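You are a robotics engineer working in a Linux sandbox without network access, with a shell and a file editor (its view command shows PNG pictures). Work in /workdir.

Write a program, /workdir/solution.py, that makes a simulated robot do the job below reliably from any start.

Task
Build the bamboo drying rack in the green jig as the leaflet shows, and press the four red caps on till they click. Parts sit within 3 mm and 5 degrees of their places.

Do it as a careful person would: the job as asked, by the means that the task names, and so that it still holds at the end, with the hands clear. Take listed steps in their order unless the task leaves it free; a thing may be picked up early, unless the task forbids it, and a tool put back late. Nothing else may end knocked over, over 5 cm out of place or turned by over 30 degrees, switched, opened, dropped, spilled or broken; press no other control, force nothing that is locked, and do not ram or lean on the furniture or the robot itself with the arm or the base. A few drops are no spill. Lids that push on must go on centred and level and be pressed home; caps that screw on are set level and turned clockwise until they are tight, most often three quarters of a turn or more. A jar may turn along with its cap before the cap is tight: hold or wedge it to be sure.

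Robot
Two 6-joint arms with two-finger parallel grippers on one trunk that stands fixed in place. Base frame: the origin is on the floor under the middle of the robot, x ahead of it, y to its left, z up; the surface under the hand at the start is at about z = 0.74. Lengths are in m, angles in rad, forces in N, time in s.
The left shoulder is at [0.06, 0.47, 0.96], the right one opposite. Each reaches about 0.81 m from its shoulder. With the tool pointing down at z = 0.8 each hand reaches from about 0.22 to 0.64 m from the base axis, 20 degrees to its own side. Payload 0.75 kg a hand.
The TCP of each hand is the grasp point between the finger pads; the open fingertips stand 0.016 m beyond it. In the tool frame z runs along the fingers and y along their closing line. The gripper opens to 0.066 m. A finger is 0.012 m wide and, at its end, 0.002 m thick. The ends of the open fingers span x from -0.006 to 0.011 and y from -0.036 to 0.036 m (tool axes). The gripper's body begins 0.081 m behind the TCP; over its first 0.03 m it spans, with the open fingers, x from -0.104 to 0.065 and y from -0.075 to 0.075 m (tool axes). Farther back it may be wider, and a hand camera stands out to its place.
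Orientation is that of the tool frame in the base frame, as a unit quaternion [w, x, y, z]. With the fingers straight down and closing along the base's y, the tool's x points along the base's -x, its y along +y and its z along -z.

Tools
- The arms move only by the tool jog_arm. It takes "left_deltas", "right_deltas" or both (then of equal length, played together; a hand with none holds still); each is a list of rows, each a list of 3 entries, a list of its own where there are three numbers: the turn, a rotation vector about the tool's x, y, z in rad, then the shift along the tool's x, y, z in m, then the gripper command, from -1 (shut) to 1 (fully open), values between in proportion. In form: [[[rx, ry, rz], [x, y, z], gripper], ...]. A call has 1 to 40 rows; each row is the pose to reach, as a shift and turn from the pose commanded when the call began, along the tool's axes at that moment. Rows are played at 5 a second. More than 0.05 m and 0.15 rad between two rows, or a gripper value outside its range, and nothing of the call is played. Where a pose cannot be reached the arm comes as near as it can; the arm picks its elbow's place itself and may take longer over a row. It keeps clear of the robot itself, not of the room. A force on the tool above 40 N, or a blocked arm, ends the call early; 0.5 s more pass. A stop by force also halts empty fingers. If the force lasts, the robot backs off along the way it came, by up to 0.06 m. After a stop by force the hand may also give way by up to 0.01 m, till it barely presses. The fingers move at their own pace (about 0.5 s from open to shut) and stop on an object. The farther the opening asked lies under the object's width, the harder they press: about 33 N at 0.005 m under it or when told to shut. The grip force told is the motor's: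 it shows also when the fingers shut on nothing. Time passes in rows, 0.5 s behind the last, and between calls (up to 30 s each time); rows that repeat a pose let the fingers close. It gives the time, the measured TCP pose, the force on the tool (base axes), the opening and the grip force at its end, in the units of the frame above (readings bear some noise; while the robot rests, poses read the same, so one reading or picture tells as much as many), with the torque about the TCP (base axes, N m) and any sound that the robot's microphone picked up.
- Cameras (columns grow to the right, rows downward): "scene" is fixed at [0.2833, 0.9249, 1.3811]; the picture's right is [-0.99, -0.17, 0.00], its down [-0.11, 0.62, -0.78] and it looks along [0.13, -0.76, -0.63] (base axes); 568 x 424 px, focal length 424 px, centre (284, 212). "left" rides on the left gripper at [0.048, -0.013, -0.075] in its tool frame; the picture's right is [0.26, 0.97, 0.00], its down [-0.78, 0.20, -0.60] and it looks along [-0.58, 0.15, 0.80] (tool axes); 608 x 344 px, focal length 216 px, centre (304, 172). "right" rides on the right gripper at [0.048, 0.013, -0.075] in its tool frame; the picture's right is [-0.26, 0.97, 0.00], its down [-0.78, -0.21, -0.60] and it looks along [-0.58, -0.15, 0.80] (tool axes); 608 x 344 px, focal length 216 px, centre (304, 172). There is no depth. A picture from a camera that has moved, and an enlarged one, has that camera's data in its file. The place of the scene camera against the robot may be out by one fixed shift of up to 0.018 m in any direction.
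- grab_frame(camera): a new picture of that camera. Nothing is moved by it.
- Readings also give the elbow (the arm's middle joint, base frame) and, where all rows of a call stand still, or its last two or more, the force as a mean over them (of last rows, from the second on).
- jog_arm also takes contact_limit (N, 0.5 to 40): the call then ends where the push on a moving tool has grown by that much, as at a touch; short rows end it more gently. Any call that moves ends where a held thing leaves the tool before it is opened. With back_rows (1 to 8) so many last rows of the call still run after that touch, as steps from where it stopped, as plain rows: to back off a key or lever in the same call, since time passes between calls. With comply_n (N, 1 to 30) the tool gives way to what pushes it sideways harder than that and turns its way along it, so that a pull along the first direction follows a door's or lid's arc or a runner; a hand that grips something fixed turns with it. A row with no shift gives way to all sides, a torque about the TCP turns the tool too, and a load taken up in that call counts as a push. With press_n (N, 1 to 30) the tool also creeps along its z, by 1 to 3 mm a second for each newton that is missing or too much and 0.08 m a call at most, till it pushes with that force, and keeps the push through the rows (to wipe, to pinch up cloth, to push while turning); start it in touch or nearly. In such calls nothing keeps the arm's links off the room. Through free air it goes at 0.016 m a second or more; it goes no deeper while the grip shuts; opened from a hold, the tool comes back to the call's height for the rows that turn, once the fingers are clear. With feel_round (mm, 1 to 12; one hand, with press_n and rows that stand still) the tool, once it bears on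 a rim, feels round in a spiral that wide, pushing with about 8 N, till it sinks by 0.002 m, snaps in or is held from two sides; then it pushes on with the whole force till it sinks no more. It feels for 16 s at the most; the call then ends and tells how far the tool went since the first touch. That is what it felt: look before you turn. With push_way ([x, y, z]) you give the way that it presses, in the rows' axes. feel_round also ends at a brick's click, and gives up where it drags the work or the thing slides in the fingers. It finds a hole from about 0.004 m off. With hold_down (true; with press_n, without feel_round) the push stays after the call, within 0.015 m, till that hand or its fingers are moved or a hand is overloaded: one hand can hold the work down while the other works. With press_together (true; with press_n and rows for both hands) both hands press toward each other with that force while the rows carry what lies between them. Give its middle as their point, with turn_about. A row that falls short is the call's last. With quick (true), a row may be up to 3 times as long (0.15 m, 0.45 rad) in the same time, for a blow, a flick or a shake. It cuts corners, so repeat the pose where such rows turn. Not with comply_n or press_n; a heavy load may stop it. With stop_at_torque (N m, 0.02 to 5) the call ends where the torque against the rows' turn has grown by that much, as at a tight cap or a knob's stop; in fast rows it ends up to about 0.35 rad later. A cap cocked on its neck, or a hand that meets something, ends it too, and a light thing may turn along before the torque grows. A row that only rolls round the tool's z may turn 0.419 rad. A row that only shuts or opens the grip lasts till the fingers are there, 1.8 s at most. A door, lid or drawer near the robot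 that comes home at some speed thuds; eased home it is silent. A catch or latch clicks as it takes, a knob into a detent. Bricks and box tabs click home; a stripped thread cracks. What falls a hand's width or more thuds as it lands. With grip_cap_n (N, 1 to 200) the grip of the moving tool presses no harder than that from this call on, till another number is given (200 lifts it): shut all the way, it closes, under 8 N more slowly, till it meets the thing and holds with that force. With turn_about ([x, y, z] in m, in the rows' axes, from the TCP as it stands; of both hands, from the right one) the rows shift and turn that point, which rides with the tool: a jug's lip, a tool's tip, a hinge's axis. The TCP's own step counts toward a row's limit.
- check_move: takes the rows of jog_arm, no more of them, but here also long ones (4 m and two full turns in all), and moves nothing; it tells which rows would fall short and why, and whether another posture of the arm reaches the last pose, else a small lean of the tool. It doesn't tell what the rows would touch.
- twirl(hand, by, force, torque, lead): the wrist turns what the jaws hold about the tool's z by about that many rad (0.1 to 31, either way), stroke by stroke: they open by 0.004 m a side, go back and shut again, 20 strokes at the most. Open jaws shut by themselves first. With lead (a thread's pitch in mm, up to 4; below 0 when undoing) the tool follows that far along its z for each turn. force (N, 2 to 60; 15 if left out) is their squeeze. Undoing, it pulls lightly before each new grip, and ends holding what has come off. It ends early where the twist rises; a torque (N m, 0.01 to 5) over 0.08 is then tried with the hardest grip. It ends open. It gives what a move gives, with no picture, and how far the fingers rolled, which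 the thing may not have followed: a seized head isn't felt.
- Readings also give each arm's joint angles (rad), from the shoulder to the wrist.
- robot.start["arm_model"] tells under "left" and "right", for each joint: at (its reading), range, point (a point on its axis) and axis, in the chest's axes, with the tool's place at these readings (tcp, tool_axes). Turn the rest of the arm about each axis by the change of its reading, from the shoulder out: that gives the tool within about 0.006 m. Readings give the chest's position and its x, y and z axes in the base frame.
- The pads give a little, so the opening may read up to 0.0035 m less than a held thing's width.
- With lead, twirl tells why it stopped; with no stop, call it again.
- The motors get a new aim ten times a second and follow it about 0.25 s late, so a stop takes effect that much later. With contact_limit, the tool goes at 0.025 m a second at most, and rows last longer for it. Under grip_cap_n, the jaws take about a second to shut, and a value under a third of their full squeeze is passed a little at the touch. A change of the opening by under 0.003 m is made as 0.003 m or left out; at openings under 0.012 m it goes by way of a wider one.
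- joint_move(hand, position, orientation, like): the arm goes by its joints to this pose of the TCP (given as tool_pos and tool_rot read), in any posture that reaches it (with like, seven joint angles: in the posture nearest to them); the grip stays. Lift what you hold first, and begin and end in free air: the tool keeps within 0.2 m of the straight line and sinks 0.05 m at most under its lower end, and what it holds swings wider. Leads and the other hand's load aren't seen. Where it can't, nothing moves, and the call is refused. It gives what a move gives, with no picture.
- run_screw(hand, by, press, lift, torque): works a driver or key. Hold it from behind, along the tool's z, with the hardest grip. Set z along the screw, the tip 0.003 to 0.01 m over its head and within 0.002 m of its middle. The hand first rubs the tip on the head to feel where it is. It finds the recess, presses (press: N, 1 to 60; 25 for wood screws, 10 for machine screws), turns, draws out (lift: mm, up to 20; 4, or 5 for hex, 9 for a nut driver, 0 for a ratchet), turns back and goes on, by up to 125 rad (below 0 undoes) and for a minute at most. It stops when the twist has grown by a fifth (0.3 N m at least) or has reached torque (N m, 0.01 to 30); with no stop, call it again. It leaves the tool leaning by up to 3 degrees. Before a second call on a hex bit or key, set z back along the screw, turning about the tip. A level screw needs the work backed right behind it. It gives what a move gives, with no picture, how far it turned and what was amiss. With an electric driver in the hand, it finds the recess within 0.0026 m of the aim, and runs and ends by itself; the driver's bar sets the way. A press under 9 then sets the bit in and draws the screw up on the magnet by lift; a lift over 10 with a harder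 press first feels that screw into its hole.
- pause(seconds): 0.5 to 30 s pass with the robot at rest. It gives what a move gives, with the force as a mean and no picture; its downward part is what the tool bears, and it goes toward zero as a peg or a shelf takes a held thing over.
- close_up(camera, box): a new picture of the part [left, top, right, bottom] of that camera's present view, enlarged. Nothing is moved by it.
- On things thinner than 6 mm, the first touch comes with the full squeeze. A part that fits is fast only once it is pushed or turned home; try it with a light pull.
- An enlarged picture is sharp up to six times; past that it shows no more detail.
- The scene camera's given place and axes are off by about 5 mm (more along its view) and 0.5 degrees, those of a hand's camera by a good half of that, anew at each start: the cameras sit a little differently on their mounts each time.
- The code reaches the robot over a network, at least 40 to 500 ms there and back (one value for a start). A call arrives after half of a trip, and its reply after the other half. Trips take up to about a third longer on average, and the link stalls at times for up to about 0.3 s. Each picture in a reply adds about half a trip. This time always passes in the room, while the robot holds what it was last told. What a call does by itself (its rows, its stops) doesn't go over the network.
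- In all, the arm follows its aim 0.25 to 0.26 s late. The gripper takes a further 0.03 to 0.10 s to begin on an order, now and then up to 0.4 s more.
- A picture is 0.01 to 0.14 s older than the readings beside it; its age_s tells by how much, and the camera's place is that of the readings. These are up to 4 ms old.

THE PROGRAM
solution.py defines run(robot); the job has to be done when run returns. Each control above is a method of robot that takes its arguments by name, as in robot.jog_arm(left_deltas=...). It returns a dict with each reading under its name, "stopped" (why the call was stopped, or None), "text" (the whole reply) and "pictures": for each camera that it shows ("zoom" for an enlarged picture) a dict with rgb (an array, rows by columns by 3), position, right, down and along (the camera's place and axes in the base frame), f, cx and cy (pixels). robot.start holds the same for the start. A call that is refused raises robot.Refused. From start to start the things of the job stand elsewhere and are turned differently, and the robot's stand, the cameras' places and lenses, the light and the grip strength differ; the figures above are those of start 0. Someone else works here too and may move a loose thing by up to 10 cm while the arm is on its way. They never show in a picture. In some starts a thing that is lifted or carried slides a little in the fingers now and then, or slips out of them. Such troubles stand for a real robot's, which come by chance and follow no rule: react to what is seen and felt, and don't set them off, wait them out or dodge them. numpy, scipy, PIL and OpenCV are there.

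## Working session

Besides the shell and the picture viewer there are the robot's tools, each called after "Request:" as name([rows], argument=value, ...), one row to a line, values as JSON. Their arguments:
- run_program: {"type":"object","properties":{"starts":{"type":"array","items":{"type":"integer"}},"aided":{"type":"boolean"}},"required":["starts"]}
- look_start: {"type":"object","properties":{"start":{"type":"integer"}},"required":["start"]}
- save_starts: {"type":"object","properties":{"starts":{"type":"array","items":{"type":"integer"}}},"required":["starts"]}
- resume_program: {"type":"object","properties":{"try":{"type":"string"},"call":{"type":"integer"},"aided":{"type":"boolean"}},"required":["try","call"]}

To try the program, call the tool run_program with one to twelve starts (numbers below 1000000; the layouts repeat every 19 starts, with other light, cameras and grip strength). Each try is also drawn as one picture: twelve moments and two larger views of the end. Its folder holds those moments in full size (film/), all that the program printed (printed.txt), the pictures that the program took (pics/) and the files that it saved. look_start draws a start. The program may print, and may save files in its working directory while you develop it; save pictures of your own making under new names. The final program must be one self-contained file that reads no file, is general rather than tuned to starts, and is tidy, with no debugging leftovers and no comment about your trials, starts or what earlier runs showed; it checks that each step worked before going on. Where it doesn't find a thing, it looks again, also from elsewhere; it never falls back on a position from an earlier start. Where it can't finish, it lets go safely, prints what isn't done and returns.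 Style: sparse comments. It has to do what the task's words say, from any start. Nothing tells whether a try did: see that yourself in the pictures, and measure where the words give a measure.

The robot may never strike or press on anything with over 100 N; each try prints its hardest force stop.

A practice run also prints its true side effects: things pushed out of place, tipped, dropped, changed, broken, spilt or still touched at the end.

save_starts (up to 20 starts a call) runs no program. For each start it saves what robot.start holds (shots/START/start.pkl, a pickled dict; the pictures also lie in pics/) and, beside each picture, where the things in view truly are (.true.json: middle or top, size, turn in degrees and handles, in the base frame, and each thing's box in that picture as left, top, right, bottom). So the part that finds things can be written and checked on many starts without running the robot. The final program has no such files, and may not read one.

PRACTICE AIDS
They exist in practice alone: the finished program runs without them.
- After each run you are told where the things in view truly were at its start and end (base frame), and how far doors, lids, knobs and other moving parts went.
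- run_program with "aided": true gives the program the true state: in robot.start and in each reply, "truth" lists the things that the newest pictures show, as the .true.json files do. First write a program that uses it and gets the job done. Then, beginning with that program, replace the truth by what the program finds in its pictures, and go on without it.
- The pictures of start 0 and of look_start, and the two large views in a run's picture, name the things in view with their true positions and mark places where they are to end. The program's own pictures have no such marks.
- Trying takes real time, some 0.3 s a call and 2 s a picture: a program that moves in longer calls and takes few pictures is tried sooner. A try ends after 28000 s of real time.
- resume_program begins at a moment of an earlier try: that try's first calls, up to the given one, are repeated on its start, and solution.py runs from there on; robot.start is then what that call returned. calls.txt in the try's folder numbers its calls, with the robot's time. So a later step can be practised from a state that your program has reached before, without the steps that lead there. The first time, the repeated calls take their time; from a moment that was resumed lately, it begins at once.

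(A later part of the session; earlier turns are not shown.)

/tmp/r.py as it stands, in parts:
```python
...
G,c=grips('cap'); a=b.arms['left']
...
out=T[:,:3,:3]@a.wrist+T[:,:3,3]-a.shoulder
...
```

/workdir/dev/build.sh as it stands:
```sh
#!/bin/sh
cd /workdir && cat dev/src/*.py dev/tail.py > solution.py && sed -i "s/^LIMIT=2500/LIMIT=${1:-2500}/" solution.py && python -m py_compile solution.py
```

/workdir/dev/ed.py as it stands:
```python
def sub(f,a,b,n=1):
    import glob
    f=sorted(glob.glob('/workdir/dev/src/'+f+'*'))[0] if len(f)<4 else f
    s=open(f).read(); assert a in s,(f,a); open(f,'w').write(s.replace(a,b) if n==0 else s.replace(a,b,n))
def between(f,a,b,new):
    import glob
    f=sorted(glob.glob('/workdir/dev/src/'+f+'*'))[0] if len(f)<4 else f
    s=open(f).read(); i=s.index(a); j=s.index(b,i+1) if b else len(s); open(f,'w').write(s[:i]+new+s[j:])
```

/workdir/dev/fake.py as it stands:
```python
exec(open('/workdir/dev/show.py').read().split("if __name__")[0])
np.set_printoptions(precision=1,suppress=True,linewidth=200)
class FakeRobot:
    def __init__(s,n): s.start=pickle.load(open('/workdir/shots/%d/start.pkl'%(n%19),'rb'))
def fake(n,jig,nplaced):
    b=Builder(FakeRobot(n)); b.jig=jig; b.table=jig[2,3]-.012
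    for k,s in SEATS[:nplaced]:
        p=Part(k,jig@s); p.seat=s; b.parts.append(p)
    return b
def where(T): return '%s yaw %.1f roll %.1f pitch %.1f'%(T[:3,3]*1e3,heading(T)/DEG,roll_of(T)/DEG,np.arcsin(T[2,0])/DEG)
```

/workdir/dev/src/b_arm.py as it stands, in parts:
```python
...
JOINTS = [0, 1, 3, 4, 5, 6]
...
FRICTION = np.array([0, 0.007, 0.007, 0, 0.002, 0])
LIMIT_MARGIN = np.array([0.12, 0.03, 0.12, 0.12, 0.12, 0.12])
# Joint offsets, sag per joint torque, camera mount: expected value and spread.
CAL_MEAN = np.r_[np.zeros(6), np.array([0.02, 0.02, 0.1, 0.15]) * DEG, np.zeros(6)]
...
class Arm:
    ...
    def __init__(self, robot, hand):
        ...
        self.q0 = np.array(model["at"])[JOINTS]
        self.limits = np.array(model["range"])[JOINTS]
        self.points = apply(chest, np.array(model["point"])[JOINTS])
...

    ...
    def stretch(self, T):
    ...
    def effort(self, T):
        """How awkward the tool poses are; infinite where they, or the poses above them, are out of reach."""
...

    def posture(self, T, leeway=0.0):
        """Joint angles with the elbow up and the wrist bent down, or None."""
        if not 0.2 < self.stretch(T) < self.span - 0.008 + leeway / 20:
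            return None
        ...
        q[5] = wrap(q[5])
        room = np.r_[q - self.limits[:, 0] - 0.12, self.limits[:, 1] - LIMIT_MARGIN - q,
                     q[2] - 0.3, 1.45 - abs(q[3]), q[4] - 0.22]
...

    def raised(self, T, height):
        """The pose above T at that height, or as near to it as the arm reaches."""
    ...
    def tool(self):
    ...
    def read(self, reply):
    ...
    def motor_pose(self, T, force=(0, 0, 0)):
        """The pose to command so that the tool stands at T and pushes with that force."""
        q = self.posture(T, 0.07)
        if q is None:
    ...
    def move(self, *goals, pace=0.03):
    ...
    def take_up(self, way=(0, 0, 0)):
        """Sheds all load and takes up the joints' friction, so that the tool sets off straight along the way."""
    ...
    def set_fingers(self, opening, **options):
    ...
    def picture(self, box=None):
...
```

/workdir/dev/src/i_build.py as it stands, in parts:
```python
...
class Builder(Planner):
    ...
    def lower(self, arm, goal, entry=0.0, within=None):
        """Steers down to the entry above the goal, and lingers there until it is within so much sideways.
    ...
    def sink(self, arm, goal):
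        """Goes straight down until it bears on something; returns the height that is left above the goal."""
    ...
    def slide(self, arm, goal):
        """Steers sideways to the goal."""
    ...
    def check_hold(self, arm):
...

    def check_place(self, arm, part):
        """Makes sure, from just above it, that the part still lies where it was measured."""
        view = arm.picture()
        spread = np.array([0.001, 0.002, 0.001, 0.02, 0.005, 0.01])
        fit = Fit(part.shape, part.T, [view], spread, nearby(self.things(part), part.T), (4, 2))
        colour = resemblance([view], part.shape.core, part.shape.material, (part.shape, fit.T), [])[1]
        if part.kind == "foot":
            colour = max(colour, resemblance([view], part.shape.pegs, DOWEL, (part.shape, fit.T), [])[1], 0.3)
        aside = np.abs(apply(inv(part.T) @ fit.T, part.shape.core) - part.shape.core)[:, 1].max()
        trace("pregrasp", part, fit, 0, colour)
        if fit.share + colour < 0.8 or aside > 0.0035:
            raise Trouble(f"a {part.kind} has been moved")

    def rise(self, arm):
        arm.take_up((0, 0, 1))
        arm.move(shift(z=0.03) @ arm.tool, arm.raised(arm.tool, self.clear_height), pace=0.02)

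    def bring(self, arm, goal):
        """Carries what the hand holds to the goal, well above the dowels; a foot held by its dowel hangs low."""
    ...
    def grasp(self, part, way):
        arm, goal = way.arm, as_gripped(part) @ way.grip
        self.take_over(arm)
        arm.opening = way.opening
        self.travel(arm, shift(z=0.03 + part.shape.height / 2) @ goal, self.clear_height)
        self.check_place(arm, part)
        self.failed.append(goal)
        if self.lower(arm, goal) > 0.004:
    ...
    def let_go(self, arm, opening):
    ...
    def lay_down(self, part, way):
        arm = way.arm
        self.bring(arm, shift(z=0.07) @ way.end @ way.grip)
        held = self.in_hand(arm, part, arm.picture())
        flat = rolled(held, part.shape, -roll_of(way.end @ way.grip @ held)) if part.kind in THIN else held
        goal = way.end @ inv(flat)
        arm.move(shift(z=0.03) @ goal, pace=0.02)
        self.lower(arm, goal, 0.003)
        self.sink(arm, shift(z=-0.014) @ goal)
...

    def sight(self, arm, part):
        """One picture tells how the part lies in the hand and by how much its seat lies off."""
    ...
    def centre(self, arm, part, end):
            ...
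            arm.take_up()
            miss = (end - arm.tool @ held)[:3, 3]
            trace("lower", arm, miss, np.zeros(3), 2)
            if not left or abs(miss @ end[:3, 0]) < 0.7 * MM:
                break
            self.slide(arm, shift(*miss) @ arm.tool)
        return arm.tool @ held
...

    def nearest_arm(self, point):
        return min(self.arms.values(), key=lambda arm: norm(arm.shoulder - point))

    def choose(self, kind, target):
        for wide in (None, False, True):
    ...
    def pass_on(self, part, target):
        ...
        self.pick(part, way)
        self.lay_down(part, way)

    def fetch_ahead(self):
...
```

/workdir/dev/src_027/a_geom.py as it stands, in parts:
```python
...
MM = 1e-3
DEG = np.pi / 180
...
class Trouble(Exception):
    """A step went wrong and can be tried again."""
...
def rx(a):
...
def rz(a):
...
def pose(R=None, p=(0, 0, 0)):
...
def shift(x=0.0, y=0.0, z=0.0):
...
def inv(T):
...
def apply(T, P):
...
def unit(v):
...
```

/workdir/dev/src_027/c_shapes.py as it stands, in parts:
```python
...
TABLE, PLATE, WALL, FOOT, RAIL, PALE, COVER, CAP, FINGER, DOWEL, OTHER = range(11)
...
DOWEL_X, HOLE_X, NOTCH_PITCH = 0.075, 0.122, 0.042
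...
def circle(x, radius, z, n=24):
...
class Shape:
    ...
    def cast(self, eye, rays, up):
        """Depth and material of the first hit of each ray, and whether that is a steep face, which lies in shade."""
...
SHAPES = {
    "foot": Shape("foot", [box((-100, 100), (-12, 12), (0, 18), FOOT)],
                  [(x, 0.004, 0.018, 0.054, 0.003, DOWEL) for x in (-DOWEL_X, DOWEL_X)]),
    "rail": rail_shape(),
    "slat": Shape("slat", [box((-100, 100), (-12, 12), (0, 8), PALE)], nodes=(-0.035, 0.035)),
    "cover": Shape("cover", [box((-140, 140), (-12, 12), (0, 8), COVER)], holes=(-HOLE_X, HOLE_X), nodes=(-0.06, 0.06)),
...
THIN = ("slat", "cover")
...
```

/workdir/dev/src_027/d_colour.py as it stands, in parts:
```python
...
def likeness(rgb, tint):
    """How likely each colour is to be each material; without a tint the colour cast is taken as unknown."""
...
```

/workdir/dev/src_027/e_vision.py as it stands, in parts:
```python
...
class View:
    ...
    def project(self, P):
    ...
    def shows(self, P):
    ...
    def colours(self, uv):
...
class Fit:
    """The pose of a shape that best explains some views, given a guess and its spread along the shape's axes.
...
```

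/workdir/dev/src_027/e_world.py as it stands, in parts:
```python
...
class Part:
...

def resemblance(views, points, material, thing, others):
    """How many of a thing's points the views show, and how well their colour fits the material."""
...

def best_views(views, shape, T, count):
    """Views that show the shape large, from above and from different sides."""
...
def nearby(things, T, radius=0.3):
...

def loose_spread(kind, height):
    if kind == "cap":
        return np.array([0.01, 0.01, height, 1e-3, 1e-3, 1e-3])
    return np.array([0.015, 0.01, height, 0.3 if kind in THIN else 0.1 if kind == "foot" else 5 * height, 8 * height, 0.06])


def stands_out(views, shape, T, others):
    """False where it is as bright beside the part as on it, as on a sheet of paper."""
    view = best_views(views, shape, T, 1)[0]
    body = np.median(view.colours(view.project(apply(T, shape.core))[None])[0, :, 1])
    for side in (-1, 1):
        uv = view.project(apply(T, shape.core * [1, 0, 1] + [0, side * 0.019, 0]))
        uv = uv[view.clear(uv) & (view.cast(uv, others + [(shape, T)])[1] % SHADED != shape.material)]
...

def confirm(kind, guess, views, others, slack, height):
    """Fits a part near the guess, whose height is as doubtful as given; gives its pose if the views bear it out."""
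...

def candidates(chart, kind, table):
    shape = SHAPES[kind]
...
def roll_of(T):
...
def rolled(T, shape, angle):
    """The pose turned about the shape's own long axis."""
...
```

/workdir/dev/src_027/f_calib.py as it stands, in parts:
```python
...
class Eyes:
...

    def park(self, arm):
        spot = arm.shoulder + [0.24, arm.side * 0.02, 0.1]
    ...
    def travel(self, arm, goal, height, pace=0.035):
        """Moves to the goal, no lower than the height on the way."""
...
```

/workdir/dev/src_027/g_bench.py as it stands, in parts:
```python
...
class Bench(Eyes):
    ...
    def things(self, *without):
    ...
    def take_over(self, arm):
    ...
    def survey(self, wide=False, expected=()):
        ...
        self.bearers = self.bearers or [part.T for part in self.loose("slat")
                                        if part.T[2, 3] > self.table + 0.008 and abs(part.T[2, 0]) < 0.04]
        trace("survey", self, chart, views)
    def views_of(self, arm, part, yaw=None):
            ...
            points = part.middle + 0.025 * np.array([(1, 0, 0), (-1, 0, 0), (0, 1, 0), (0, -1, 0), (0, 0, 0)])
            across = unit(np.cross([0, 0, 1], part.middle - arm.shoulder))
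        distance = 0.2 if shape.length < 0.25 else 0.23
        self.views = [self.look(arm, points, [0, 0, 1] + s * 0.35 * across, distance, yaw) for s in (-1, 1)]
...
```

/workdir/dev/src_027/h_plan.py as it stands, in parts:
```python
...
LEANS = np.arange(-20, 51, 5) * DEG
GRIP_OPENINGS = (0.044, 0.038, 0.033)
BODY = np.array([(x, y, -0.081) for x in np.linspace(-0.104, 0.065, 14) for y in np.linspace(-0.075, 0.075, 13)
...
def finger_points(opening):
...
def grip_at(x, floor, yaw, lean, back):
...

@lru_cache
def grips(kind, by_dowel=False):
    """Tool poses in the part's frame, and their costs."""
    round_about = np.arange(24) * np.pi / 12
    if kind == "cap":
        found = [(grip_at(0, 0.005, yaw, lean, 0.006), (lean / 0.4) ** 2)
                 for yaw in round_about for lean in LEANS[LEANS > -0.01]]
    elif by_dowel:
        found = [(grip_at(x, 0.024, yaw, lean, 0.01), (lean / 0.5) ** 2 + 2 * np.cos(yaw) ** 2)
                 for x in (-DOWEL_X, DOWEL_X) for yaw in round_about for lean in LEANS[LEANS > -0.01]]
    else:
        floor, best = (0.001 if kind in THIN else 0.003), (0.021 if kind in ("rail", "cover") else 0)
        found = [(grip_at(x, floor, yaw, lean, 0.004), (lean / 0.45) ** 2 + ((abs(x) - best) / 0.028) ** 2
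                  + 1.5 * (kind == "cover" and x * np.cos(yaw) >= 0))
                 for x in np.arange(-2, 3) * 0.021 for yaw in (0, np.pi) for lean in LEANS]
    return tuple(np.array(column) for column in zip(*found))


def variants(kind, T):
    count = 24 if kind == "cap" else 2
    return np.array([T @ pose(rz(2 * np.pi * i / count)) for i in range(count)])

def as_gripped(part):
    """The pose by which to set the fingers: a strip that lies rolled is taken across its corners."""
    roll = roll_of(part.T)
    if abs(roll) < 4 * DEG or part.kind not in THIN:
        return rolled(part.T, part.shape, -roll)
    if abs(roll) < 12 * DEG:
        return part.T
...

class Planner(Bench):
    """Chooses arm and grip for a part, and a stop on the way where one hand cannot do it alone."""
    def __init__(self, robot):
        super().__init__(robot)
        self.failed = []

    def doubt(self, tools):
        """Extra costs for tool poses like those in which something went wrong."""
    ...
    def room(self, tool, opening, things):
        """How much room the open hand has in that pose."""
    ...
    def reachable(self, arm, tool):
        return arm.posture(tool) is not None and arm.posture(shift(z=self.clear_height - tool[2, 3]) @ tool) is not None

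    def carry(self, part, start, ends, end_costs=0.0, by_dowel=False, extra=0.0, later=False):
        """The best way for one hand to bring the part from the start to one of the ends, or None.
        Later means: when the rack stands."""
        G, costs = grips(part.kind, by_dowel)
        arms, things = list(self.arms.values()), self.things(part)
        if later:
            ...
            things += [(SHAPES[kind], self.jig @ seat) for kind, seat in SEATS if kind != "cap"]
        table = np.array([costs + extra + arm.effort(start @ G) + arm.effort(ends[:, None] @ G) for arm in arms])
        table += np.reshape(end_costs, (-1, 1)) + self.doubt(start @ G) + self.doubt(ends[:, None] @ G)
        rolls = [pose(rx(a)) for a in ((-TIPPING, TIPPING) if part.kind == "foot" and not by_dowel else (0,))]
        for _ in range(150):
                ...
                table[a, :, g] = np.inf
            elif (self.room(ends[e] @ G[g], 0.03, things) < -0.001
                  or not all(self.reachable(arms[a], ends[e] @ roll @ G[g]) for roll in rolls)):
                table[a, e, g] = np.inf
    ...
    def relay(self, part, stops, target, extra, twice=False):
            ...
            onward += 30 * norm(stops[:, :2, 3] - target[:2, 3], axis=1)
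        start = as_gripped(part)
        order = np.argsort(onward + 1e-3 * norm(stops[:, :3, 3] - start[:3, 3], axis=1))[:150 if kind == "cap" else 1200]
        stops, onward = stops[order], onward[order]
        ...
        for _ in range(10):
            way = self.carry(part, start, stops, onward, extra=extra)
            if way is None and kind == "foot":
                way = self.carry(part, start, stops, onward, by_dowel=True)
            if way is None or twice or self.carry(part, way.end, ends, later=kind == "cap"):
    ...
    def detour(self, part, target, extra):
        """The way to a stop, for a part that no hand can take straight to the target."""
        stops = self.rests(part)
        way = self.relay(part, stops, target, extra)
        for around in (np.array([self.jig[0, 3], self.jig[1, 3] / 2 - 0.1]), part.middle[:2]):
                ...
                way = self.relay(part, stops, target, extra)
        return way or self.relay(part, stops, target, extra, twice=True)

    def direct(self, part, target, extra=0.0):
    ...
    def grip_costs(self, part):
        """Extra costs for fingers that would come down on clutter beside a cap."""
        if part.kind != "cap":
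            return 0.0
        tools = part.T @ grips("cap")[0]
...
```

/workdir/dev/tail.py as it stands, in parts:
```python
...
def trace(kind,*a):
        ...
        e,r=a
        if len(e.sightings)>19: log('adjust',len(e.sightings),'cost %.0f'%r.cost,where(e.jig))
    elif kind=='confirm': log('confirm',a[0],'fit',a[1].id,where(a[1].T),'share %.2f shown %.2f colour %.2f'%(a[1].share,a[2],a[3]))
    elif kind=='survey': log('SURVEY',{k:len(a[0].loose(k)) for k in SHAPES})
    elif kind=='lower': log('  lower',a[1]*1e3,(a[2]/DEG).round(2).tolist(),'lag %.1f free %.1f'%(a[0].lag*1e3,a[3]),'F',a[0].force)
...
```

View /workdir/pics/a.png

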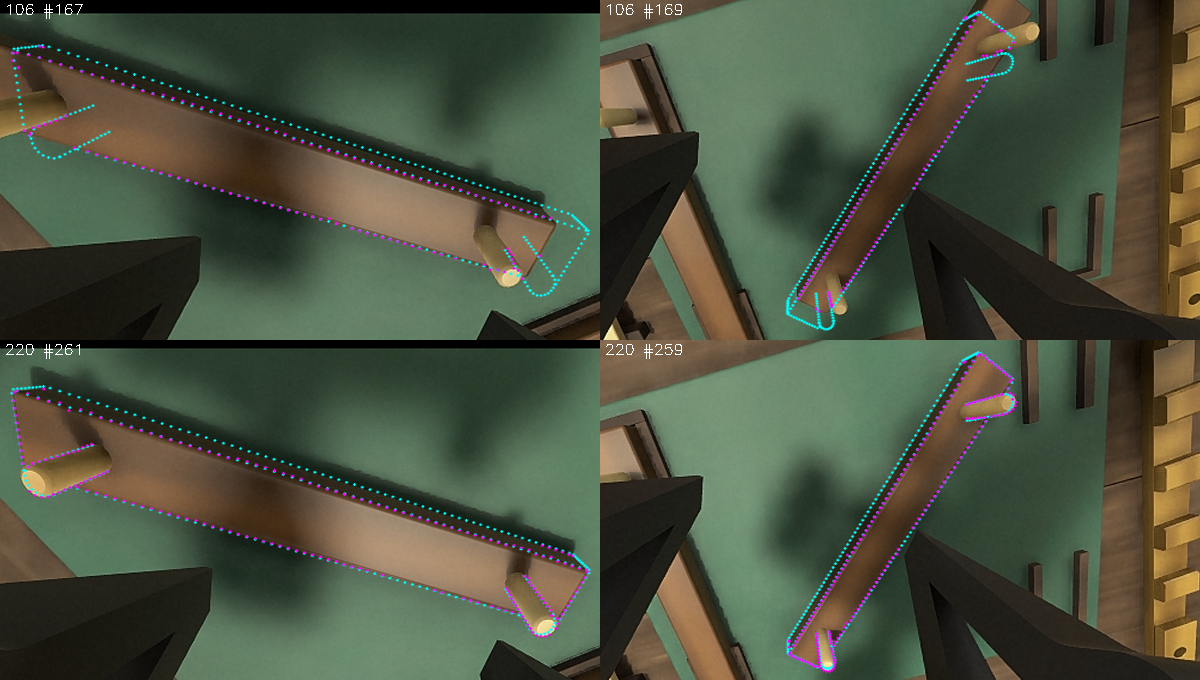

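```bash
cd /workdir && cat > /tmp/e2.py <<'EOF'
exec(open('dev/ed.py').read())
W='/workdir/dev/src/e_world.py'
# ---- arm
sub('b_','LIMIT_MARGIN = np.array([0.12, 0.03, 0.12, 0.12, 0.12, 0.12])\n','''# The range used of each joint (elbow up, wrist bent down), and the margins kept from its two ends.
USED = np.array([(-9, 9), (-9, 9), (0.15, 9), (-1.6, 1.6), (0.08, 9), (-9, 9)])
MARGINS = np.array([(0.1, 0.1), (0.1, 0.03), (0.15, 0.12), (0.15, 0.15), (0.14, 0.12), (0.1, 0.1)])
''')
sub('b_','self.limits = np.array(model["range"])[JOINTS]','self.limits = np.clip(np.array(model["range"])[JOINTS], USED[:, :1], USED[:, 1:])')
sub('b_','''    def posture(self, T, leeway=0.0):
        """Joint angles with the elbow up and the wrist bent down, or None."""
        if not 0.2 < self.stretch(T) < self.span - 0.008 + leeway / 20:''','''    def posture(self, T, care=1.0):
        """Joint angles that keep that share of the margins, or None."""
        if not 0.2 < self.stretch(T) < self.span - 0.004 - 0.004 * care:''')
between('b_','        room = np.r_[q - self.limits','    def raised','''        room = ((q - self.cal[:6])[:, None] - self.limits) * [1, -1]
        return q if found and (room > care * MARGINS).all() else None

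''')
sub('b_','q = self.posture(T, 0.07)','q = self.posture(T, -0.3)')
# ---- world
between(W,'def resemblance','def best_views','''def crest(shape, T):
    """Points along the face that is up."""
    if not quarters(T):
        return shape.core
    return shape.core * [1, 0, 0] + [0, 0, 0.004] + T[2, :3] * [0, shape.bounds[1, 1] - MM, 0.003]


def resemblance(views, points, material, thing, others):
    """How many of a thing's points the views show, and how well their colour fits the material."""
    P = apply(thing[1], points)
    shown, total = np.zeros(len(P)), 0.0
    for view in views:
        uv = view.project(P)
        depth, face = view.cast(uv, [thing])
        seen = view.shows(P) & (face == material) & (depth <= view.cast(uv, others)[0])
        like = view.likeness(view.colours(uv[None])[0])[seen]
        total += like[:, material].sum() + 0.6 * (material == RAIL) * like[:, PALE].sum()
        shown += seen
    return (shown > 0).mean(), total / max(shown.sum(), 1)


def lengthwise(views, shape, T):
    """By how much the shape has to slide along itself for the colours to fit best."""
    points, material = (shape.pegs, DOWEL) if len(shape.pegs) else (crest(shape, T), shape.material)
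    steps = np.arange(-25, 26) * 2 * MM
    P = apply(T, points + steps[:, None, None] * [1, 0, 0])
    score = sum(view.shows(P) * (view.likeness(view.colours(view.project(P)))[..., material] - 0.3) for view in views)
    return steps[(score.sum(1) - 20 * np.abs(steps)).argmax()]


def hollow(views, T):
    """Whether the end that should be a cap's top shows the hole."""
    for view in views:
        if unit(view.T[:3, 3] - T[:3, 3]) @ T[:3, 2] > 0.2 and view.shows(apply(T, [0, 0, 0.018])):
            rings = apply(T, [circle(0, radius, 0.018)[0] for radius in (0.002, 0.006)])
            inner, outer = np.median(view.colours(view.project(rings))[..., 0], axis=1)
            trace("hollow", inner, outer)
            if inner < 0.7 * outer:
                return True
    return False


''')
between(W,'def loose_spread','def stands_out','''def loose_spread(kind, height):
    if kind == "cap":
        return np.array([0.01, 0.01, height, 1e-3, 1e-3, 0.5])
    roll = 0.3 if kind in THIN else 0.1 if kind == "foot" else 5 * height
    return np.array([0.015, 0.01, height, roll, 8 * height, 0.06])


def as_it_lies(spread, T):
    return spread[[0, 2, 1, 3, 5, 4]] if quarters(T) % 2 else spread


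''')
sub(W,"body = np.median(view.colours(view.project(apply(T, shape.core))[None])[0, :, 1])","body = np.median(view.colours(view.project(apply(T, crest(shape, T)))[None])[0, :, 1])")
sub(W,"uv = view.project(apply(T, shape.core * [1, 0, 1] + [0, side * 0.019, 0]))","uv = view.project(apply(lying(T, shape, 0), shape.core * [1, 0, 1] + [0, side * 0.019, 0]))")
between(W,'def confirm','def candidates','''def best_fit(kind, guess, views, others, slack, height):
    """Tries the part as guessed, then slid along, leaning and tipped over."""
    shape, spread = SHAPES[kind], loose_spread(kind, height)
    level = np.minimum(spread, [1, 1, 1, 0.01, 0.003, 1])

    def better(best, T, spread, roll=0.0, gain=0.03, kept=0.8):
        if best and best.share + gain > 0.97:
            return best
        fit = Fit(shape, T, views, as_it_lies(spread, T), others, (9, 5, 2.5, 1.5), rolled(T, shape, roll), slack)
        return fit if not best or fit.share > best.share + gain and fit.support > kept * best.support else best

    guess = lying(guess, shape, quarters(guess))
    best = better(None, guess, level)
    if kind == "cap":
        upright = lying(guess, shape, 0)
        others_ways = [upright] + [lying(upright @ pose(rz(k * np.pi / 4)), shape, 1) for k in range(4)]
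    else:
        slid = guess @ shift((inv(guess) @ best.T)[0, 3] + lengthwise(views, shape, best.T))
        if norm((slid - best.T)[:2, 3] @ guess[:2, 0]) > 3 * MM:
            best, first = better(best, slid, level), best
            guess = guess if best is first else slid
        for roll in {"rail": (0,), "foot": (0, -0.3, 0.3)}.get(kind, (0, -0.7, 0.7)):
            best = better(best, guess, spread, roll)
        others_ways = [lying(guess, shape, turns) for turns in ((0, 1) if kind in THIN else (0, 1, -1))
                       if turns != quarters(guess)]
    for T in others_ways:
        best = better(best, T, spread, gain=0.08, kept=0.7)
    return best


def confirm(kind, guess, views, others, slack, height):
    """Fits a part near the guess, whose height is as doubtful as given; gives its pose if the views bear it out."""
    shape, others = SHAPES[kind], nearby(others, guess)
    views = best_views(views, shape, guess, 3)
    if not views:
        return None
    best = best_fit(kind, guess, views, others, slack, height)
    T = best.T
    shown, colour = resemblance(views, crest(shape, T), shape.material, (shape, T), others)
    trace("confirm", kind, best, shown, colour)
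    good = shown > 0.5 and colour > 0.35 and best.share > 0.4 and colour + best.share > 1.15
    if kind == "foot":
        pegs = resemblance(views, shape.pegs, DOWEL, (shape, T), others)[1]
        good = shown > 0.5 and pegs > 0.3 and best.share + pegs + min(colour, 0.4) > 1.4
    if kind == "cap" and hollow(views, T) or kind in THIN and T[2, 2] < -0.5:
        T = rolled(T, shape, np.pi)
    return T if good else None


''')
s=open(W).read().replace('others_ways','tipped')
s+='''

def quarters(T):
    """By how many quarter turns about its long axis a part has tipped over."""
    roll = roll_of(T)
    return 0 if abs(roll) < 60 * DEG else 2 if abs(roll) > 135 * DEG else int(np.sign(roll))


def lying(T, shape, turns):
    """The pose in which the shape lies on the same ground, tipped over by so many quarter turns."""
    rise = (shape.bounds[1, 1] - shape.height / 2) * (turns % 2 - quarters(T) % 2)
    return shift(z=rise) @ rolled(T, shape, turns * np.pi / 2 - roll_of(T))
'''
open(W,'w').write(s)
# ---- bench
sub('g_',"if part.T[2, 3] > self.table + 0.008 and abs(part.T[2, 0]) < 0.04]","if part.T[2, 3] > self.table + 0.01 and norm(part.T[2, :2]) < 0.06]")
sub('g_',"            across = unit(np.cross([0, 0, 1], part.middle - arm.shoulder))\n","        if part.kind == \"cap\" and quarters(part.T) % 2 == 0:\n            across = unit(np.cross([0, 0, 1], part.middle - arm.shoulder))\n")
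# ---- plan
between('h_','@lru_cache','def variants','''@lru_cache
def grips(kind, style="flat"):
    """Tool poses in the frame by which the part is gripped, and their costs."""
    round_about, outward = np.arange(24) * np.pi / 12, LEANS[LEANS > -0.01]
    if kind == "cap" and style == "tipped":
        found = [(grip_at(0, 0, yaw, lean, 0.006), 0) for yaw in (-np.pi / 2, np.pi / 2) for lean in LEANS]
    elif kind == "cap":
        found = [(grip_at(0, 0.005, yaw, lean, 0.006), (lean / 0.4) ** 2) for yaw in round_about for lean in outward]
        found += [(grip_at(0, 0.009, yaw, lean * DEG, 0.005), 15) for yaw in round_about for lean in (50, 55)]
    elif style == "dowel":
        found = [(grip_at(x, 0.024, yaw, lean, 0.01), (lean / 0.5) ** 2 + 2 * np.cos(yaw) ** 2)
                 for x in (-DOWEL_X, DOWEL_X) for yaw in round_about for lean in outward]
    else:
        floor, best = (0.001 if kind in THIN else 0.003), (0.021 if kind in ("rail", "cover") else 0)
        found = [(grip_at(x, floor, yaw, lean, 0.004), (lean / 0.45) ** 2 + ((abs(x) - best) / 0.028) ** 2
                  + 1.5 * (kind == "cover" and x * np.cos(yaw) >= 0))
                 for x in np.arange(-2, 3) * 0.021 for yaw in (0, np.pi) for lean in LEANS]
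    return tuple(np.array(column) for column in zip(*found))


''')
sub('h_','''    roll = roll_of(part.T)
    if abs(roll) < 4 * DEG or''','''    roll = roll_of(part.T)
    if quarters(part.T):
        return shift(z=part.shape.height / 2 - 0.004) @ rolled(part.T, part.shape, -roll)
    if abs(roll) < 4 * DEG or''')
sub('h_','class Planner(Bench):','''def toppling(part):
    """How a part that has tipped over is held above its stop, so that it topples toward upright when let go."""
    sides = np.array([part.shape.bounds[1, 1], part.shape.height / 2])
    high, wide = sides if quarters(part.T) % 2 else sides[::-1]
    angle, sign = 65 * DEG if part.kind == "cap" else np.arctan(wide / high) + 12 * DEG, np.sign(quarters(part.T))
    return pose(rx(-sign * angle), (0, -sign * 0.007, high * np.cos(angle) + wide * np.sin(angle))) @ shift(z=-0.004)


class Planner(Bench):''')
sub('h_','        self.failed = []\n','        self.failed = []\n        self.care = 1.0\n')
sub('h_','        return arm.posture(tool) is not None and arm.posture(shift(z=self.clear_height - tool[2, 3]) @ tool) is not None',
 '        return all(arm.posture(shift(z=z) @ tool, self.care) is not None for z in (0, self.clear_height - tool[2, 3]))')
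sub('h_','end_costs=0.0, by_dowel=False, extra=0.0','end_costs=0.0, style="flat", extra=0.0')
sub('h_','        G, costs = grips(part.kind, by_dowel)\n','        G, costs = grips(part.kind, style)\n        H = toppling(part) @ G if style == "tipped" else G\n')
sub('h_','arm.effort(start @ G) + arm.effort(ends[:, None] @ G) for arm','arm.effort(start @ G) + arm.effort(ends[:, None] @ H) for arm')
sub('h_','self.doubt(start @ G) + self.doubt(ends[:, None] @ G)','self.doubt(start @ G) + self.doubt(ends[:, None] @ H)')
sub('h_','if part.kind == "foot" and not by_dowel else','if (part.kind, style) == ("foot", "flat") else')
sub('h_','self.room(ends[e] @ G[g], 0.03','self.room(ends[e] @ H[g], 0.03')
sub('h_','ends[e] @ roll @ G[g])','ends[e] @ roll @ H[g])')
sub('h_','''            way = self.carry(part, start, stops, onward, extra=extra)
            if way is None and kind == "foot":
                way = self.carry(part, start, stops, onward, by_dowel=True)''','''            way = self.carry(part, start, stops, onward, style, extra)
            if way is None and (kind, style) == ("foot", "flat"):
                way = self.carry(part, start, stops, onward, "dowel")''')
sub('h_','        start = as_gripped(part)\n        order','        start, style = as_gripped(part), "tipped" if quarters(part.T) else "flat"\n        order')
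sub('h_','''        return way or self.relay(part, stops, target, extra, twice=True)
''','''        for self.care, twice in ((1.0, True), (0.2, False), (0.2, True)):
            way = way or self.relay(part, stops, target, extra, twice)
        self.care = 1.0
        return way
''')
sub('h_','        if part.kind != "cap":\n            return 0.0','        if part.kind != "cap" or quarters(part.T):\n            return 0.0')
# ---- build
between('i_','    def check_place','    def rise','''    def check_place(self, arm, part):
        """Makes sure, from just above it, that the part still lies where it was measured, and refines that."""
        view, shape, round_part = arm.picture(), part.shape, part.kind == "cap"
        spread = as_it_lies(np.array([0.0025 if round_part else 0.001, 0.0025, 0.001, 0.02, 0.005, 0.01]), part.T)
        fit = Fit(shape, part.T, [view], spread, nearby(self.things(part), part.T), (5, 3, 1.5))
        colour = resemblance([view], crest(shape, fit.T), shape.material, (shape, fit.T), [])[1]
        if part.kind == "foot":
            colour = max(colour, resemblance([view], shape.pegs, DOWEL, (shape, fit.T), [])[1], 0.3)
        off = (apply(fit.T, shape.core) - apply(part.T, shape.core)) * [1, 1, 0]
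        if not round_part:
            off -= np.outer(off @ part.T[:3, 0], part.T[:3, 0])
        trace("pregrasp", part, fit, 0, colour)
        if fit.share + colour < 0.8 or norm(off, axis=1).max() > 0.006:
            raise Trouble(f"a {part.kind} has been moved")
        part.T = shift(*off.mean(0)) @ part.T

''')
sub('i_','''        arm, goal = way.arm, as_gripped(part) @ way.grip
        self.take_over(arm)
        arm.opening = way.opening
        self.travel(arm, shift(z=0.03 + part.shape.height / 2) @ goal, self.clear_height)
        self.check_place(arm, part)
''','''        arm = way.arm
        self.take_over(arm)
        arm.opening = way.opening
        self.travel(arm, shift(z=0.03 + part.shape.height / 2) @ as_gripped(part) @ way.grip, self.clear_height)
        self.check_place(arm, part)
        goal = as_gripped(part) @ way.grip
''')
sub('i_','    def sight(self, arm, part):','''    def topple(self, part, way):
        """Sets a part that has tipped over on an edge, past its balance, and draws the fingers away."""
        arm, goal = way.arm, way.end @ toppling(part) @ way.grip
        self.bring(arm, shift(z=0.05) @ goal)
        self.check_hold(arm)
        self.lower(arm, goal, 0.003)
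        self.sink(arm, shift(z=-0.002) @ goal)
        arm.take_up()
        arm.set_fingers(arm.gap + 0.008)
        arm.move(arm.tool @ shift(z=-0.025), pace=0.005)
        self.let_go(arm, arm.opening)
        part.T = lying(way.end, part.shape, quarters(part.T) // 2 if quarters(part.T) == 2 else 0)

    def sight(self, arm, part):''')
sub('i_','quarters(part.T) // 2 if quarters(part.T) == 2 else 0','int(quarters(part.T) == 2)')
sub('i_','        self.lay_down(part, way)\n','        (self.topple if quarters(part.T) else self.lay_down)(part, way)\n')
sub('i_','''            miss = (end - arm.tool @ held)[:3, 3]
            trace("lower", arm, miss, np.zeros(3), 2)
            if not left or abs(miss @ end[:3, 0]) < 0.7 * MM:
                break
            self.slide(arm, shift(*miss) @ arm.tool)''','''            miss = (end - arm.tool @ held)[:3, 3] @ end[:3, 0]
            trace("lower", arm, miss * end[:3, 0], np.zeros(3), 2)
            if not left or abs(miss) < 0.7 * MM:
                break
            self.slide(arm, shift(*miss * end[:3, 0]) @ arm.tool)''')
sub('dev/tail.py',"    elif kind=='survey'","    elif kind=='hollow': log('  hollow %.0f %.0f'%a)\n    elif kind=='survey'")
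sub('dev/tail.py',"'cost %.0f'%r.cost,where(e.jig))","'cost %.0f'%r.cost,where(e.jig),*[(x.cal[:6]/DEG) for x in e.arms.values()])")
EOF
python /tmp/e2.py && dev/build.sh && python /tmp/r.py | sed -n 3,6p; python dev/t_plan.py 0 6 10 14 15
```

```text
241 1.8668210739856814 None False 6.153775995574665 6.153775995574665
252 1.3541688554541738 None False 6.153775995574665 6.153775995574665
263 1.6065717505554247 None False 6.153775995574665 6.153775995574665
306 1.7956338692996363 None False 10.153775995574668 10.153775995574668
6 sl:l25 sl:r30 ca:l30 ca:r45l ca:r25 ca:r35 [2s]
10 fo:r40l sl:l30 sl:rl30 sl:rl30 sl:rl30 sl:r40 ca:r30l ca:r30 [2s]
14 fo:l25 fo:r35l sl:r30l sl:r30l sl:r30l sl:r35 ca:l30 ca:r55!17 ca:r25 ca:r40 [3s]
15 fo:l30dl sl:l25 ca:l25 ca:l45 ca:r40 [1s]
```

```bash
cd /workdir && cat > /tmp/e3.py <<'EOF'
exec(open('dev/ed.py').read())
sub('h_','        H = toppling(part) @ G if','        costs = np.where(costs * self.care < LAST_RESORT, costs, np.inf)\n        H = toppling(part) @ G if')
sub('h_','lean * DEG, 0.005), 15) for yaw in round_about for lean in (50, 55)]','lean * DEG, 0.005), LAST_RESORT) for yaw in round_about for lean in (50, 55)]')
sub('h_','GRIP_OPENINGS = ','LAST_RESORT = 15\nGRIP_OPENINGS = ')
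EOF
python /tmp/e3.py && dev/build.sh && cat > /tmp/r2.py <<'EOF'
exec(open('/workdir/dev/fake.py').read())
b=fake(15,pose(rz(-1*DEG),(.4183,.3064,.7509)),0)
for d in (0,.005,.01,.015):
    p=Part('cap',pose(None,(.7141+d,.1285,.7389))); b.parts=[p]; b.care=.2
    w=b.carry(p,p.T,variants('cap',pose(None,(.5,0.05,.739))))
    print(d,w and (w.cost,np.arccos(-w.grip[2,2])/DEG,w.arm.posture(p.T@w.grip,0).round(2).tolist()))
b.care=1
for kind in SHAPES:
  for turns in (1,-1,2):
    if turns==2 and kind!='cap': continue
    o=[]
    for yaw in (0,.7,1.57):
        p=Part(kind,lying(pose(rz(yaw),(.45,-.05,.7389)),SHAPES[kind],turns)); b.parts=[p]
        w=b.carry(p,as_gripped(p),variants(kind,pose(rz(yaw),(.45,-.05,.7389))),style='tipped')
        if w:
            H=w.end@toppling(p)@w.grip; T=H@inv(as_gripped(p)@w.grip)@p.T
            low=apply(T,[(0,y,z) for y in p.shape.bounds[:,1] for z in (0,p.shape.height)])[:,2].min()-b.table
            o.append('%s %.1f roll %.0f low %.1f tip %.1f'%(w.arm.hand[0],w.cost,roll_of(T)/DEG,low*1e3,(apply(H,finger_points(.008+(p.shape.height)))[:,2].min()-b.table)*1e3))
        else: o.append('none')
    print(kind,turns,o)
EOF
python /tmp/r2.py
```

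```text
0 (np.float64(15.913000510171676), np.float64(54.99999999999999), [0.47, 1.19, 0.87, 0.35, 0.13, -0.38])
0.005 (np.float64(16.105807323117233), np.float64(54.99999999999999), [0.46, 1.21, 0.82, 0.31, 0.16, -0.35])
0.01 None
0.015 None
foot 1 ['r 1.6 roll 41 low 0.0 tip 2.0', 'r 1.2 roll 41 low 0.0 tip 2.0', 'r 0.7 roll 41 low 0.0 tip 2.0']
foot -1 ['r 1.2 roll -41 low 0.0 tip 2.0', 'r 0.3 roll -41 low 0.0 tip 2.0', 'r 1.7 roll -41 low 0.0 tip 2.0']
rail 1 ['r 1.3 roll 44 low 0.0 tip 2.7', 'r 0.4 roll 44 low 0.0 tip 2.7', 'r 0.3 roll 44 low 0.0 tip 2.7']
rail -1 ['r 0.7 roll -44 low 0.0 tip 2.7', 'r 0.1 roll -44 low 0.0 tip 2.7', 'r 1.5 roll -44 low 0.0 tip 2.7']
slat 1 ['r 1.6 roll 60 low 0.0 tip 4.2', 'r 0.4 roll 60 low 0.0 tip 4.2', 'r 0.4 roll 60 low 0.0 tip 4.2']
slat -1 ['r 0.5 roll -60 low 0.0 tip 4.2', 'r 0.2 roll -60 low 0.0 tip 4.2', 'r 1.8 roll -60 low -0.0 tip 4.2']
cover 1 ['r 1.8 roll 60 low 0.0 tip 4.2', 'r 0.2 roll 60 low 0.0 tip 4.2', 'r 0.2 roll 60 low -0.0 tip 4.2']
cover -1 ['r 0.3 roll -60 low 0.0 tip 4.2', 'r 0.1 roll -60 low 0.0 tip 4.2', 'r 1.9 roll -60 low 0.0 tip 4.2']
cap 1 ['r 0.5 roll 25 low 0.0 tip 5.4', 'r 1.2 roll 25 low 0.0 tip 5.2', 'none']
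cap -1 ['l 2.8 roll -25 low 0.0 tip 5.6', 'r 1.8 roll -25 low -0.0 tip 5.1', 'r 0.5 roll -25 low 0.0 tip 5.4']
cap 2 ['r 0.5 roll 115 low 0.0 tip 5.6', 'r 1.2 roll 115 low 0.0 tip 5.5', 'none']
```

```bash
cd /workdir && cat > /tmp/e3.py <<'EOF'
exec(open('dev/ed.py').read())
sub('h_','''0.006), 0) for yaw in (-np.pi / 2, np.pi / 2) for lean in LEANS]''','''0.006), 0) for yaw in (-np.pi / 2, np.pi / 2)
                 for lean in np.arange(-35, 51, 5) * DEG]''')
EOF
python /tmp/e3.py && dev/build.sh && python /tmp/r2.py | tail -3; cat > dev/exp_tip.py <<'EOF'

def truth_of(kind,T):
    c=[t for t in DBG['truth'] if KIND.get(t['name'])==kind]
    t=min(c,key=lambda t:norm(np.array(t['centre'][:2])-T[:2,3])) if c else None
    return t and (t['centre'],t['yaw'],t.get('tilt'))
def build(self):
    self.find_jig(); self.calibrate(); self.survey()
    target=lambda k:self.jig@[s for n,s in SEATS if n==k][0]
    def remeasure(p):
        try: self.measure(p,self.views_of(self.nearest_arm(p.middle),p))
        except Trouble as t: log('PRINT',t)
        log('STATE',p.kind,where(p.T),truth_of(p.kind,p.T))
    for i,p in enumerate(sorted(self.loose('cap'),key=lambda p:p.T[0,3])[:2]):
        remeasure(p); p.T=lying(p.T,p.shape,2); self.pass_on(p,target('cap'))
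        T=p.T
        if i:
            p.T=lying(T,p.shape,-1); remeasure(p); p.T=lying(p.T,p.shape,-1) if norm(p.T[:2,0]-T[:2,0])<1 else lying(p.T,p.shape,1)
            try: self.pass_on(p,target('cap'))
            except Trouble as t: log('PRINT',t); self.free_hands()
    p=min(self.loose('foot'),key=lambda p:min(norm(p.middle-a.shoulder) for a in self.arms.values())); remeasure(p)
    w=self.direct(p,p.T); self.pick(p,w); a=w.arm
    for kind in ('foot','rail'):
        if kind=='rail':
            p=self.loose('rail')[0]; remeasure(p); w=self.direct(p,p.T); self.pick(p,w); a=w.arm
        goals=[shift(z=.05)@p.T@pose(rx(s*65*DEG))@w.grip for s in (1,-1)]
        goal=[g for g in goals if a.posture(g) is not None][0]
        self.bring(a,shift(z=.04)@goal); a.move(goal); a.set_fingers(.05); a.move(shift(z=.07)@goal)
    self.survey()
    for p in self.parts: log('FOUND',p.kind,where(p.T),truth_of(p.kind,p.T))
    for rounds in range(4):
        for p in [p for p in self.parts if quarters(p.T)]:
            try:
                remeasure(p); self.pass_on(p,target(p.kind)); remeasure(p)
            except Trouble as t: log('PRINT',t); self.free_hands()
    self.survey()
    for p in self.parts: log('FOUND',p.kind,where(p.T))
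Builder.build=build
EOF
cat dev/exp_tip.py >> solution.py
```

```text
cap 1 ['r 0.5 roll 25 low 0.0 tip 5.4', 'r 1.1 roll 25 low 0.0 tip 5.8', 'none']
cap -1 ['l 2.0 roll -25 low 0.0 tip 5.8', 'r 1.8 roll -25 low -0.0 tip 5.1', 'r 0.5 roll -25 low 0.0 tip 5.4']
cap 2 ['r 0.5 roll 115 low 0.0 tip 5.6', 'r 1.1 roll 115 low 0.0 tip 6.1', 'none']
```

Request:
run_program(starts=[0,9], aided=true)

```text
start 0: the program ran to its end; ended at 195 s after 133 calls; force stops 0; side effects: none; picture: runs/029_start0/film.png
truly, at the start (base frame, m): dowelled foot middle [0.515, 0.218, 0.767], turned 1.0 degrees; notched rail middle [0.383, 0.369, 0.748], turned -5.0 degrees; green cover strip middle [0.389, 0.441, 0.744], turned 4.0 degrees; dowelled foot middle [0.513, -0.012, 0.767], turned 2.0 degrees; notched rail middle [0.581, 0.332, 0.748], turned -97.0 degrees; green cover strip middle [0.388, 0.553, 0.756], turned -5.0 degrees; bamboo slat middle [0.373, -0.027, 0.756], turned 3.0 degrees; bamboo slat middle [0.378, -0.089, 0.756], turned -2.0 degrees; bamboo slat middle [0.359, -0.16, 0.756], turned 3.0 degrees; bamboo slat middle [0.367, -0.209, 0.756], turned 1.0 degrees; bamboo slat middle [0.355, -0.275, 0.756], turned -5.0 degrees; dowel cap middle [0.587, 0.136, 0.749], turned 10.0 degrees; dowel cap middle [0.504, -0.227, 0.749], turned -56.0 degrees; dowel cap middle [0.589, -0.096, 0.749], turned -69.0 degrees; dowel cap middle [0.606, -0.239, 0.749], turned -107.0 degrees; red cracker pack middle [0.31, -0.375, 0.75], turned -2.0 degrees
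truly, at the end (base frame, m): dowelled foot middle [0.515, 0.218, 0.767], turned 1.0 degrees; notched rail middle [0.383, 0.369, 0.748], turned -5.0 degrees; green cover strip middle [0.389, 0.441, 0.744], turned 4.0 degrees; dowelled foot middle [0.513, -0.012, 0.767], turned 2.0 degrees; notched rail middle [0.581, 0.332, 0.748], turned -97.0 degrees; green cover strip middle [0.388, 0.553, 0.756], turned -5.0 degrees; bamboo slat middle [0.373, -0.027, 0.756], turned 3.0 degrees; bamboo slat middle [0.378, -0.089, 0.756], turned -2.0 degrees; bamboo slat middle [0.359, -0.16, 0.756], turned 3.0 degrees; bamboo slat middle [0.367, -0.209, 0.756], turned 1.0 degrees; bamboo slat middle [0.355, -0.275, 0.756], turned -5.0 degrees; dowel cap middle [0.587, 0.136, 0.749], turned 10.0 degrees; dowel cap middle [0.321, -0.129, 0.749], turned -1.0 degrees; dowel cap middle [0.589, -0.096, 0.749], turned -69.0 degrees; dowel cap middle [0.606, -0.239, 0.749], turned -107.0 degrees; yellow cracker pack middle [0.31, -0.465, 0.75], turned 2.0 degrees
190 Stopped: a cap is out of reach. Not done: foot, foot, rail, rail, slat, slat, slat, slat, slat, cover, cover, cap, cap, cap, cap.
cpu 22

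start 9: the program ran to its end; ended at 174 s after 93 calls; force stops 0; side effects: none; picture: runs/029_start9/film.png
truly, at the start (base frame, m): dowelled foot middle [0.618, 0.14, 0.767], turned 21.0 degrees; notched rail middle [0.494, 0.33, 0.748], turned -1.0 degrees; green cover strip middle [0.435, 0.437, 0.756], turned 0.0 degrees; dowelled foot middle [0.618, -0.098, 0.767], turned 18.0 degrees; notched rail middle [0.453, 0.39, 0.748], turned 3.0 degrees; green cover strip middle [0.436, 0.485, 0.756], turned 4.0 degrees; bamboo slat middle [0.385, -0.09, 0.756], turned -1.0 degrees; bamboo slat middle [0.408, -0.146, 0.756], turned 1.0 degrees; bamboo slat middle [0.408, -0.201, 0.756], turned 1.0 degrees; bamboo slat middle [0.403, -0.254, 0.756], turned 4.0 degrees; bamboo slat middle [0.463, -0.307, 0.756], turned 4.0 degrees; dowel cap middle [0.666, -0.322, 0.749], turned -45.0 degrees; dowel cap middle [0.543, 0.113, 0.749], turned 81.0 degrees; dowel cap middle [0.544, -0.225, 0.749], turned 40.0 degrees; dowel cap middle [0.626, -0.261, 0.749], turned 19.0 degrees; red cracker pack middle [0.36, -0.425, 0.75], turned -2.0 degrees
truly, at the end (base frame, m): dowelled foot middle [0.618, 0.14, 0.767], turned 21.0 degrees; notched rail middle [0.494, 0.33, 0.748], turned -1.0 degrees; green cover strip middle [0.435, 0.437, 0.756], turned 0.0 degrees; dowelled foot middle [0.618, -0.098, 0.767], turned 18.0 degrees; notched rail middle [0.453, 0.39, 0.748], turned 3.0 degrees; green cover strip middle [0.436, 0.485, 0.756], turned 4.0 degrees; bamboo slat middle [0.385, -0.09, 0.756], turned -1.0 degrees; bamboo slat middle [0.408, -0.146, 0.756], turned 1.0 degrees; bamboo slat middle [0.408, -0.201, 0.756], turned 1.0 degrees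; bamboo slat middle [0.403, -0.254, 0.756], turned 4.0 degrees; bamboo slat middle [0.463, -0.307, 0.756], turned 4.0 degrees; dowel cap middle [0.666, -0.322, 0.749], turned -45.0 degrees; dowel cap middle [0.543, 0.113, 0.749], turned 81.0 degrees; dowel cap middle [0.626, -0.261, 0.749], turned 19.0 degrees; yellow cracker pack middle [0.36, -0.515, 0.75], turned 2.0 degrees; red cracker pack middle [0.36, -0.425, 0.75], turned -2.0 degrees
168 Stopped: a cap is out of reach. Not done: foot, foot, rail, rail, slat, slat, slat, slat, slat, cover, cover, cap, cap, cap, cap.
cpu 24
```

```bash
cd /workdir && cat > /tmp/e3.py <<'EOF'
exec(open('dev/ed.py').read())
sub('h_','''        found = [(grip_at(0, 0, yaw, lean, 0.006), 0) for yaw in (-np.pi / 2, np.pi / 2)
''','''        found = [(grip_at(0, 0.004 * (k % 2 == 0), k * np.pi / 2, lean, 0.004), 2 * (k % 2 == 0)) for k in range(4)
''')
sub('h_','''    angle, sign = 65 * DEG if part.kind == "cap" else np.arctan(wide / high) + 12 * DEG, np.sign(quarters(part.T))
''','''    angle, sign = np.arctan(wide / high) + 12 * DEG, np.sign(quarters(part.T))
    if part.kind == "cap":
        angle = (62 if quarters(part.T) == 2 else 51) * DEG
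''')
sub('h_','''        stops = self.rests(part)
        way = self.relay''','''        if quarters(part.T) == 2:
            out = part.middle - self.nearest_arm(part.middle).shoulder
            part.T = pose(rz(np.arctan2(out[0], -out[1])) @ rx(np.pi), part.T[:3, 3])
        stops = self.rests(part)
        way = self.relay''')
sub('i_','''    def nearest_arm(self, point):
        return min(self.arms.values(), key=lambda arm: norm(arm.shoulder - point))

''','')
sub('f_','''    def park(self''','''    def nearest_arm(self, point):
        return min(self.arms.values(), key=lambda arm: norm(arm.shoulder - point))

    def park(self''')
EOF
python /tmp/e3.py && dev/build.sh && cat > /tmp/r3.py <<'EOF'
exec(open('/workdir/dev/fake.py').read())
b=fake(15,pose(None,(.41,.315,.752)),0)
stops=np.concatenate([variants('cap',pose(None,(x,y,.74))) for x in (.36,.45) for y in (-.1,-.2)])
for xy in ((.35,-.3),(.45,-.1),(.55,-.1),(.6,-.05),(.64,-.1)):
    o=''
    for yaw in np.arange(12)*np.pi/6:
        p=Part('cap',lying(pose(rz(yaw),(*xy,.74)),SHAPES['cap'],1)); b.parts=[p]
        w=b.carry(p,as_gripped(p),stops,style='tipped')
        o+='-' if w is None else 'R' if abs(w.grip[1,1])>.7 else 'L'
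    for sg in (1,-1):
        out=sg*(p.middle-b.nearest_arm(p.middle).shoulder); p.T=pose(rz(np.arctan2(out[0], -out[1])) @ rx(np.pi), (*xy,.758))
        w=b.carry(p,as_gripped(p),stops,style='tipped'); o+=' '+('-' if w is None else '%.1f'%w.cost)
    print(xy,o)
EOF
python /tmp/r3.py
```

```text
(0.35, -0.3) LLLLLLLLLLLL 0.0 -
(0.45, -0.1) LL------LLLL - 0.0
(0.55, -0.1) L-------LLLL - 0.0
(0.6, -0.05) ---------LLL - 0.2
(0.64, -0.1) ---------LLL - 0.3
```

```bash
cd /workdir && cat >> /tmp/r3.py <<'EOF'
p=Part('cap',lying(pose(None,(.45,-.1,.74)),SHAPES['cap'],1)); b.parts=[p]
G,c=grips('cap','tipped')
for i in (5,7,9): 
    H=pose(None,(.45,-.1,.74))@toppling(p)@G[i]; print(b.room(H,.03,[])*1e3,(apply(H,finger_points(.018))[:,2].min()-.74)*1e3,(H[2,3]-.74)*1e3)
EOF
python /tmp/r3.py | tail -3
```

```text
-4.802659707891385 3.6471058306025705 23.54469300628581
-0.2690118093523347 3.6471058306025705 23.041983624883635
-4.802659707891385 3.6471058306025705 23.54469300628581
```

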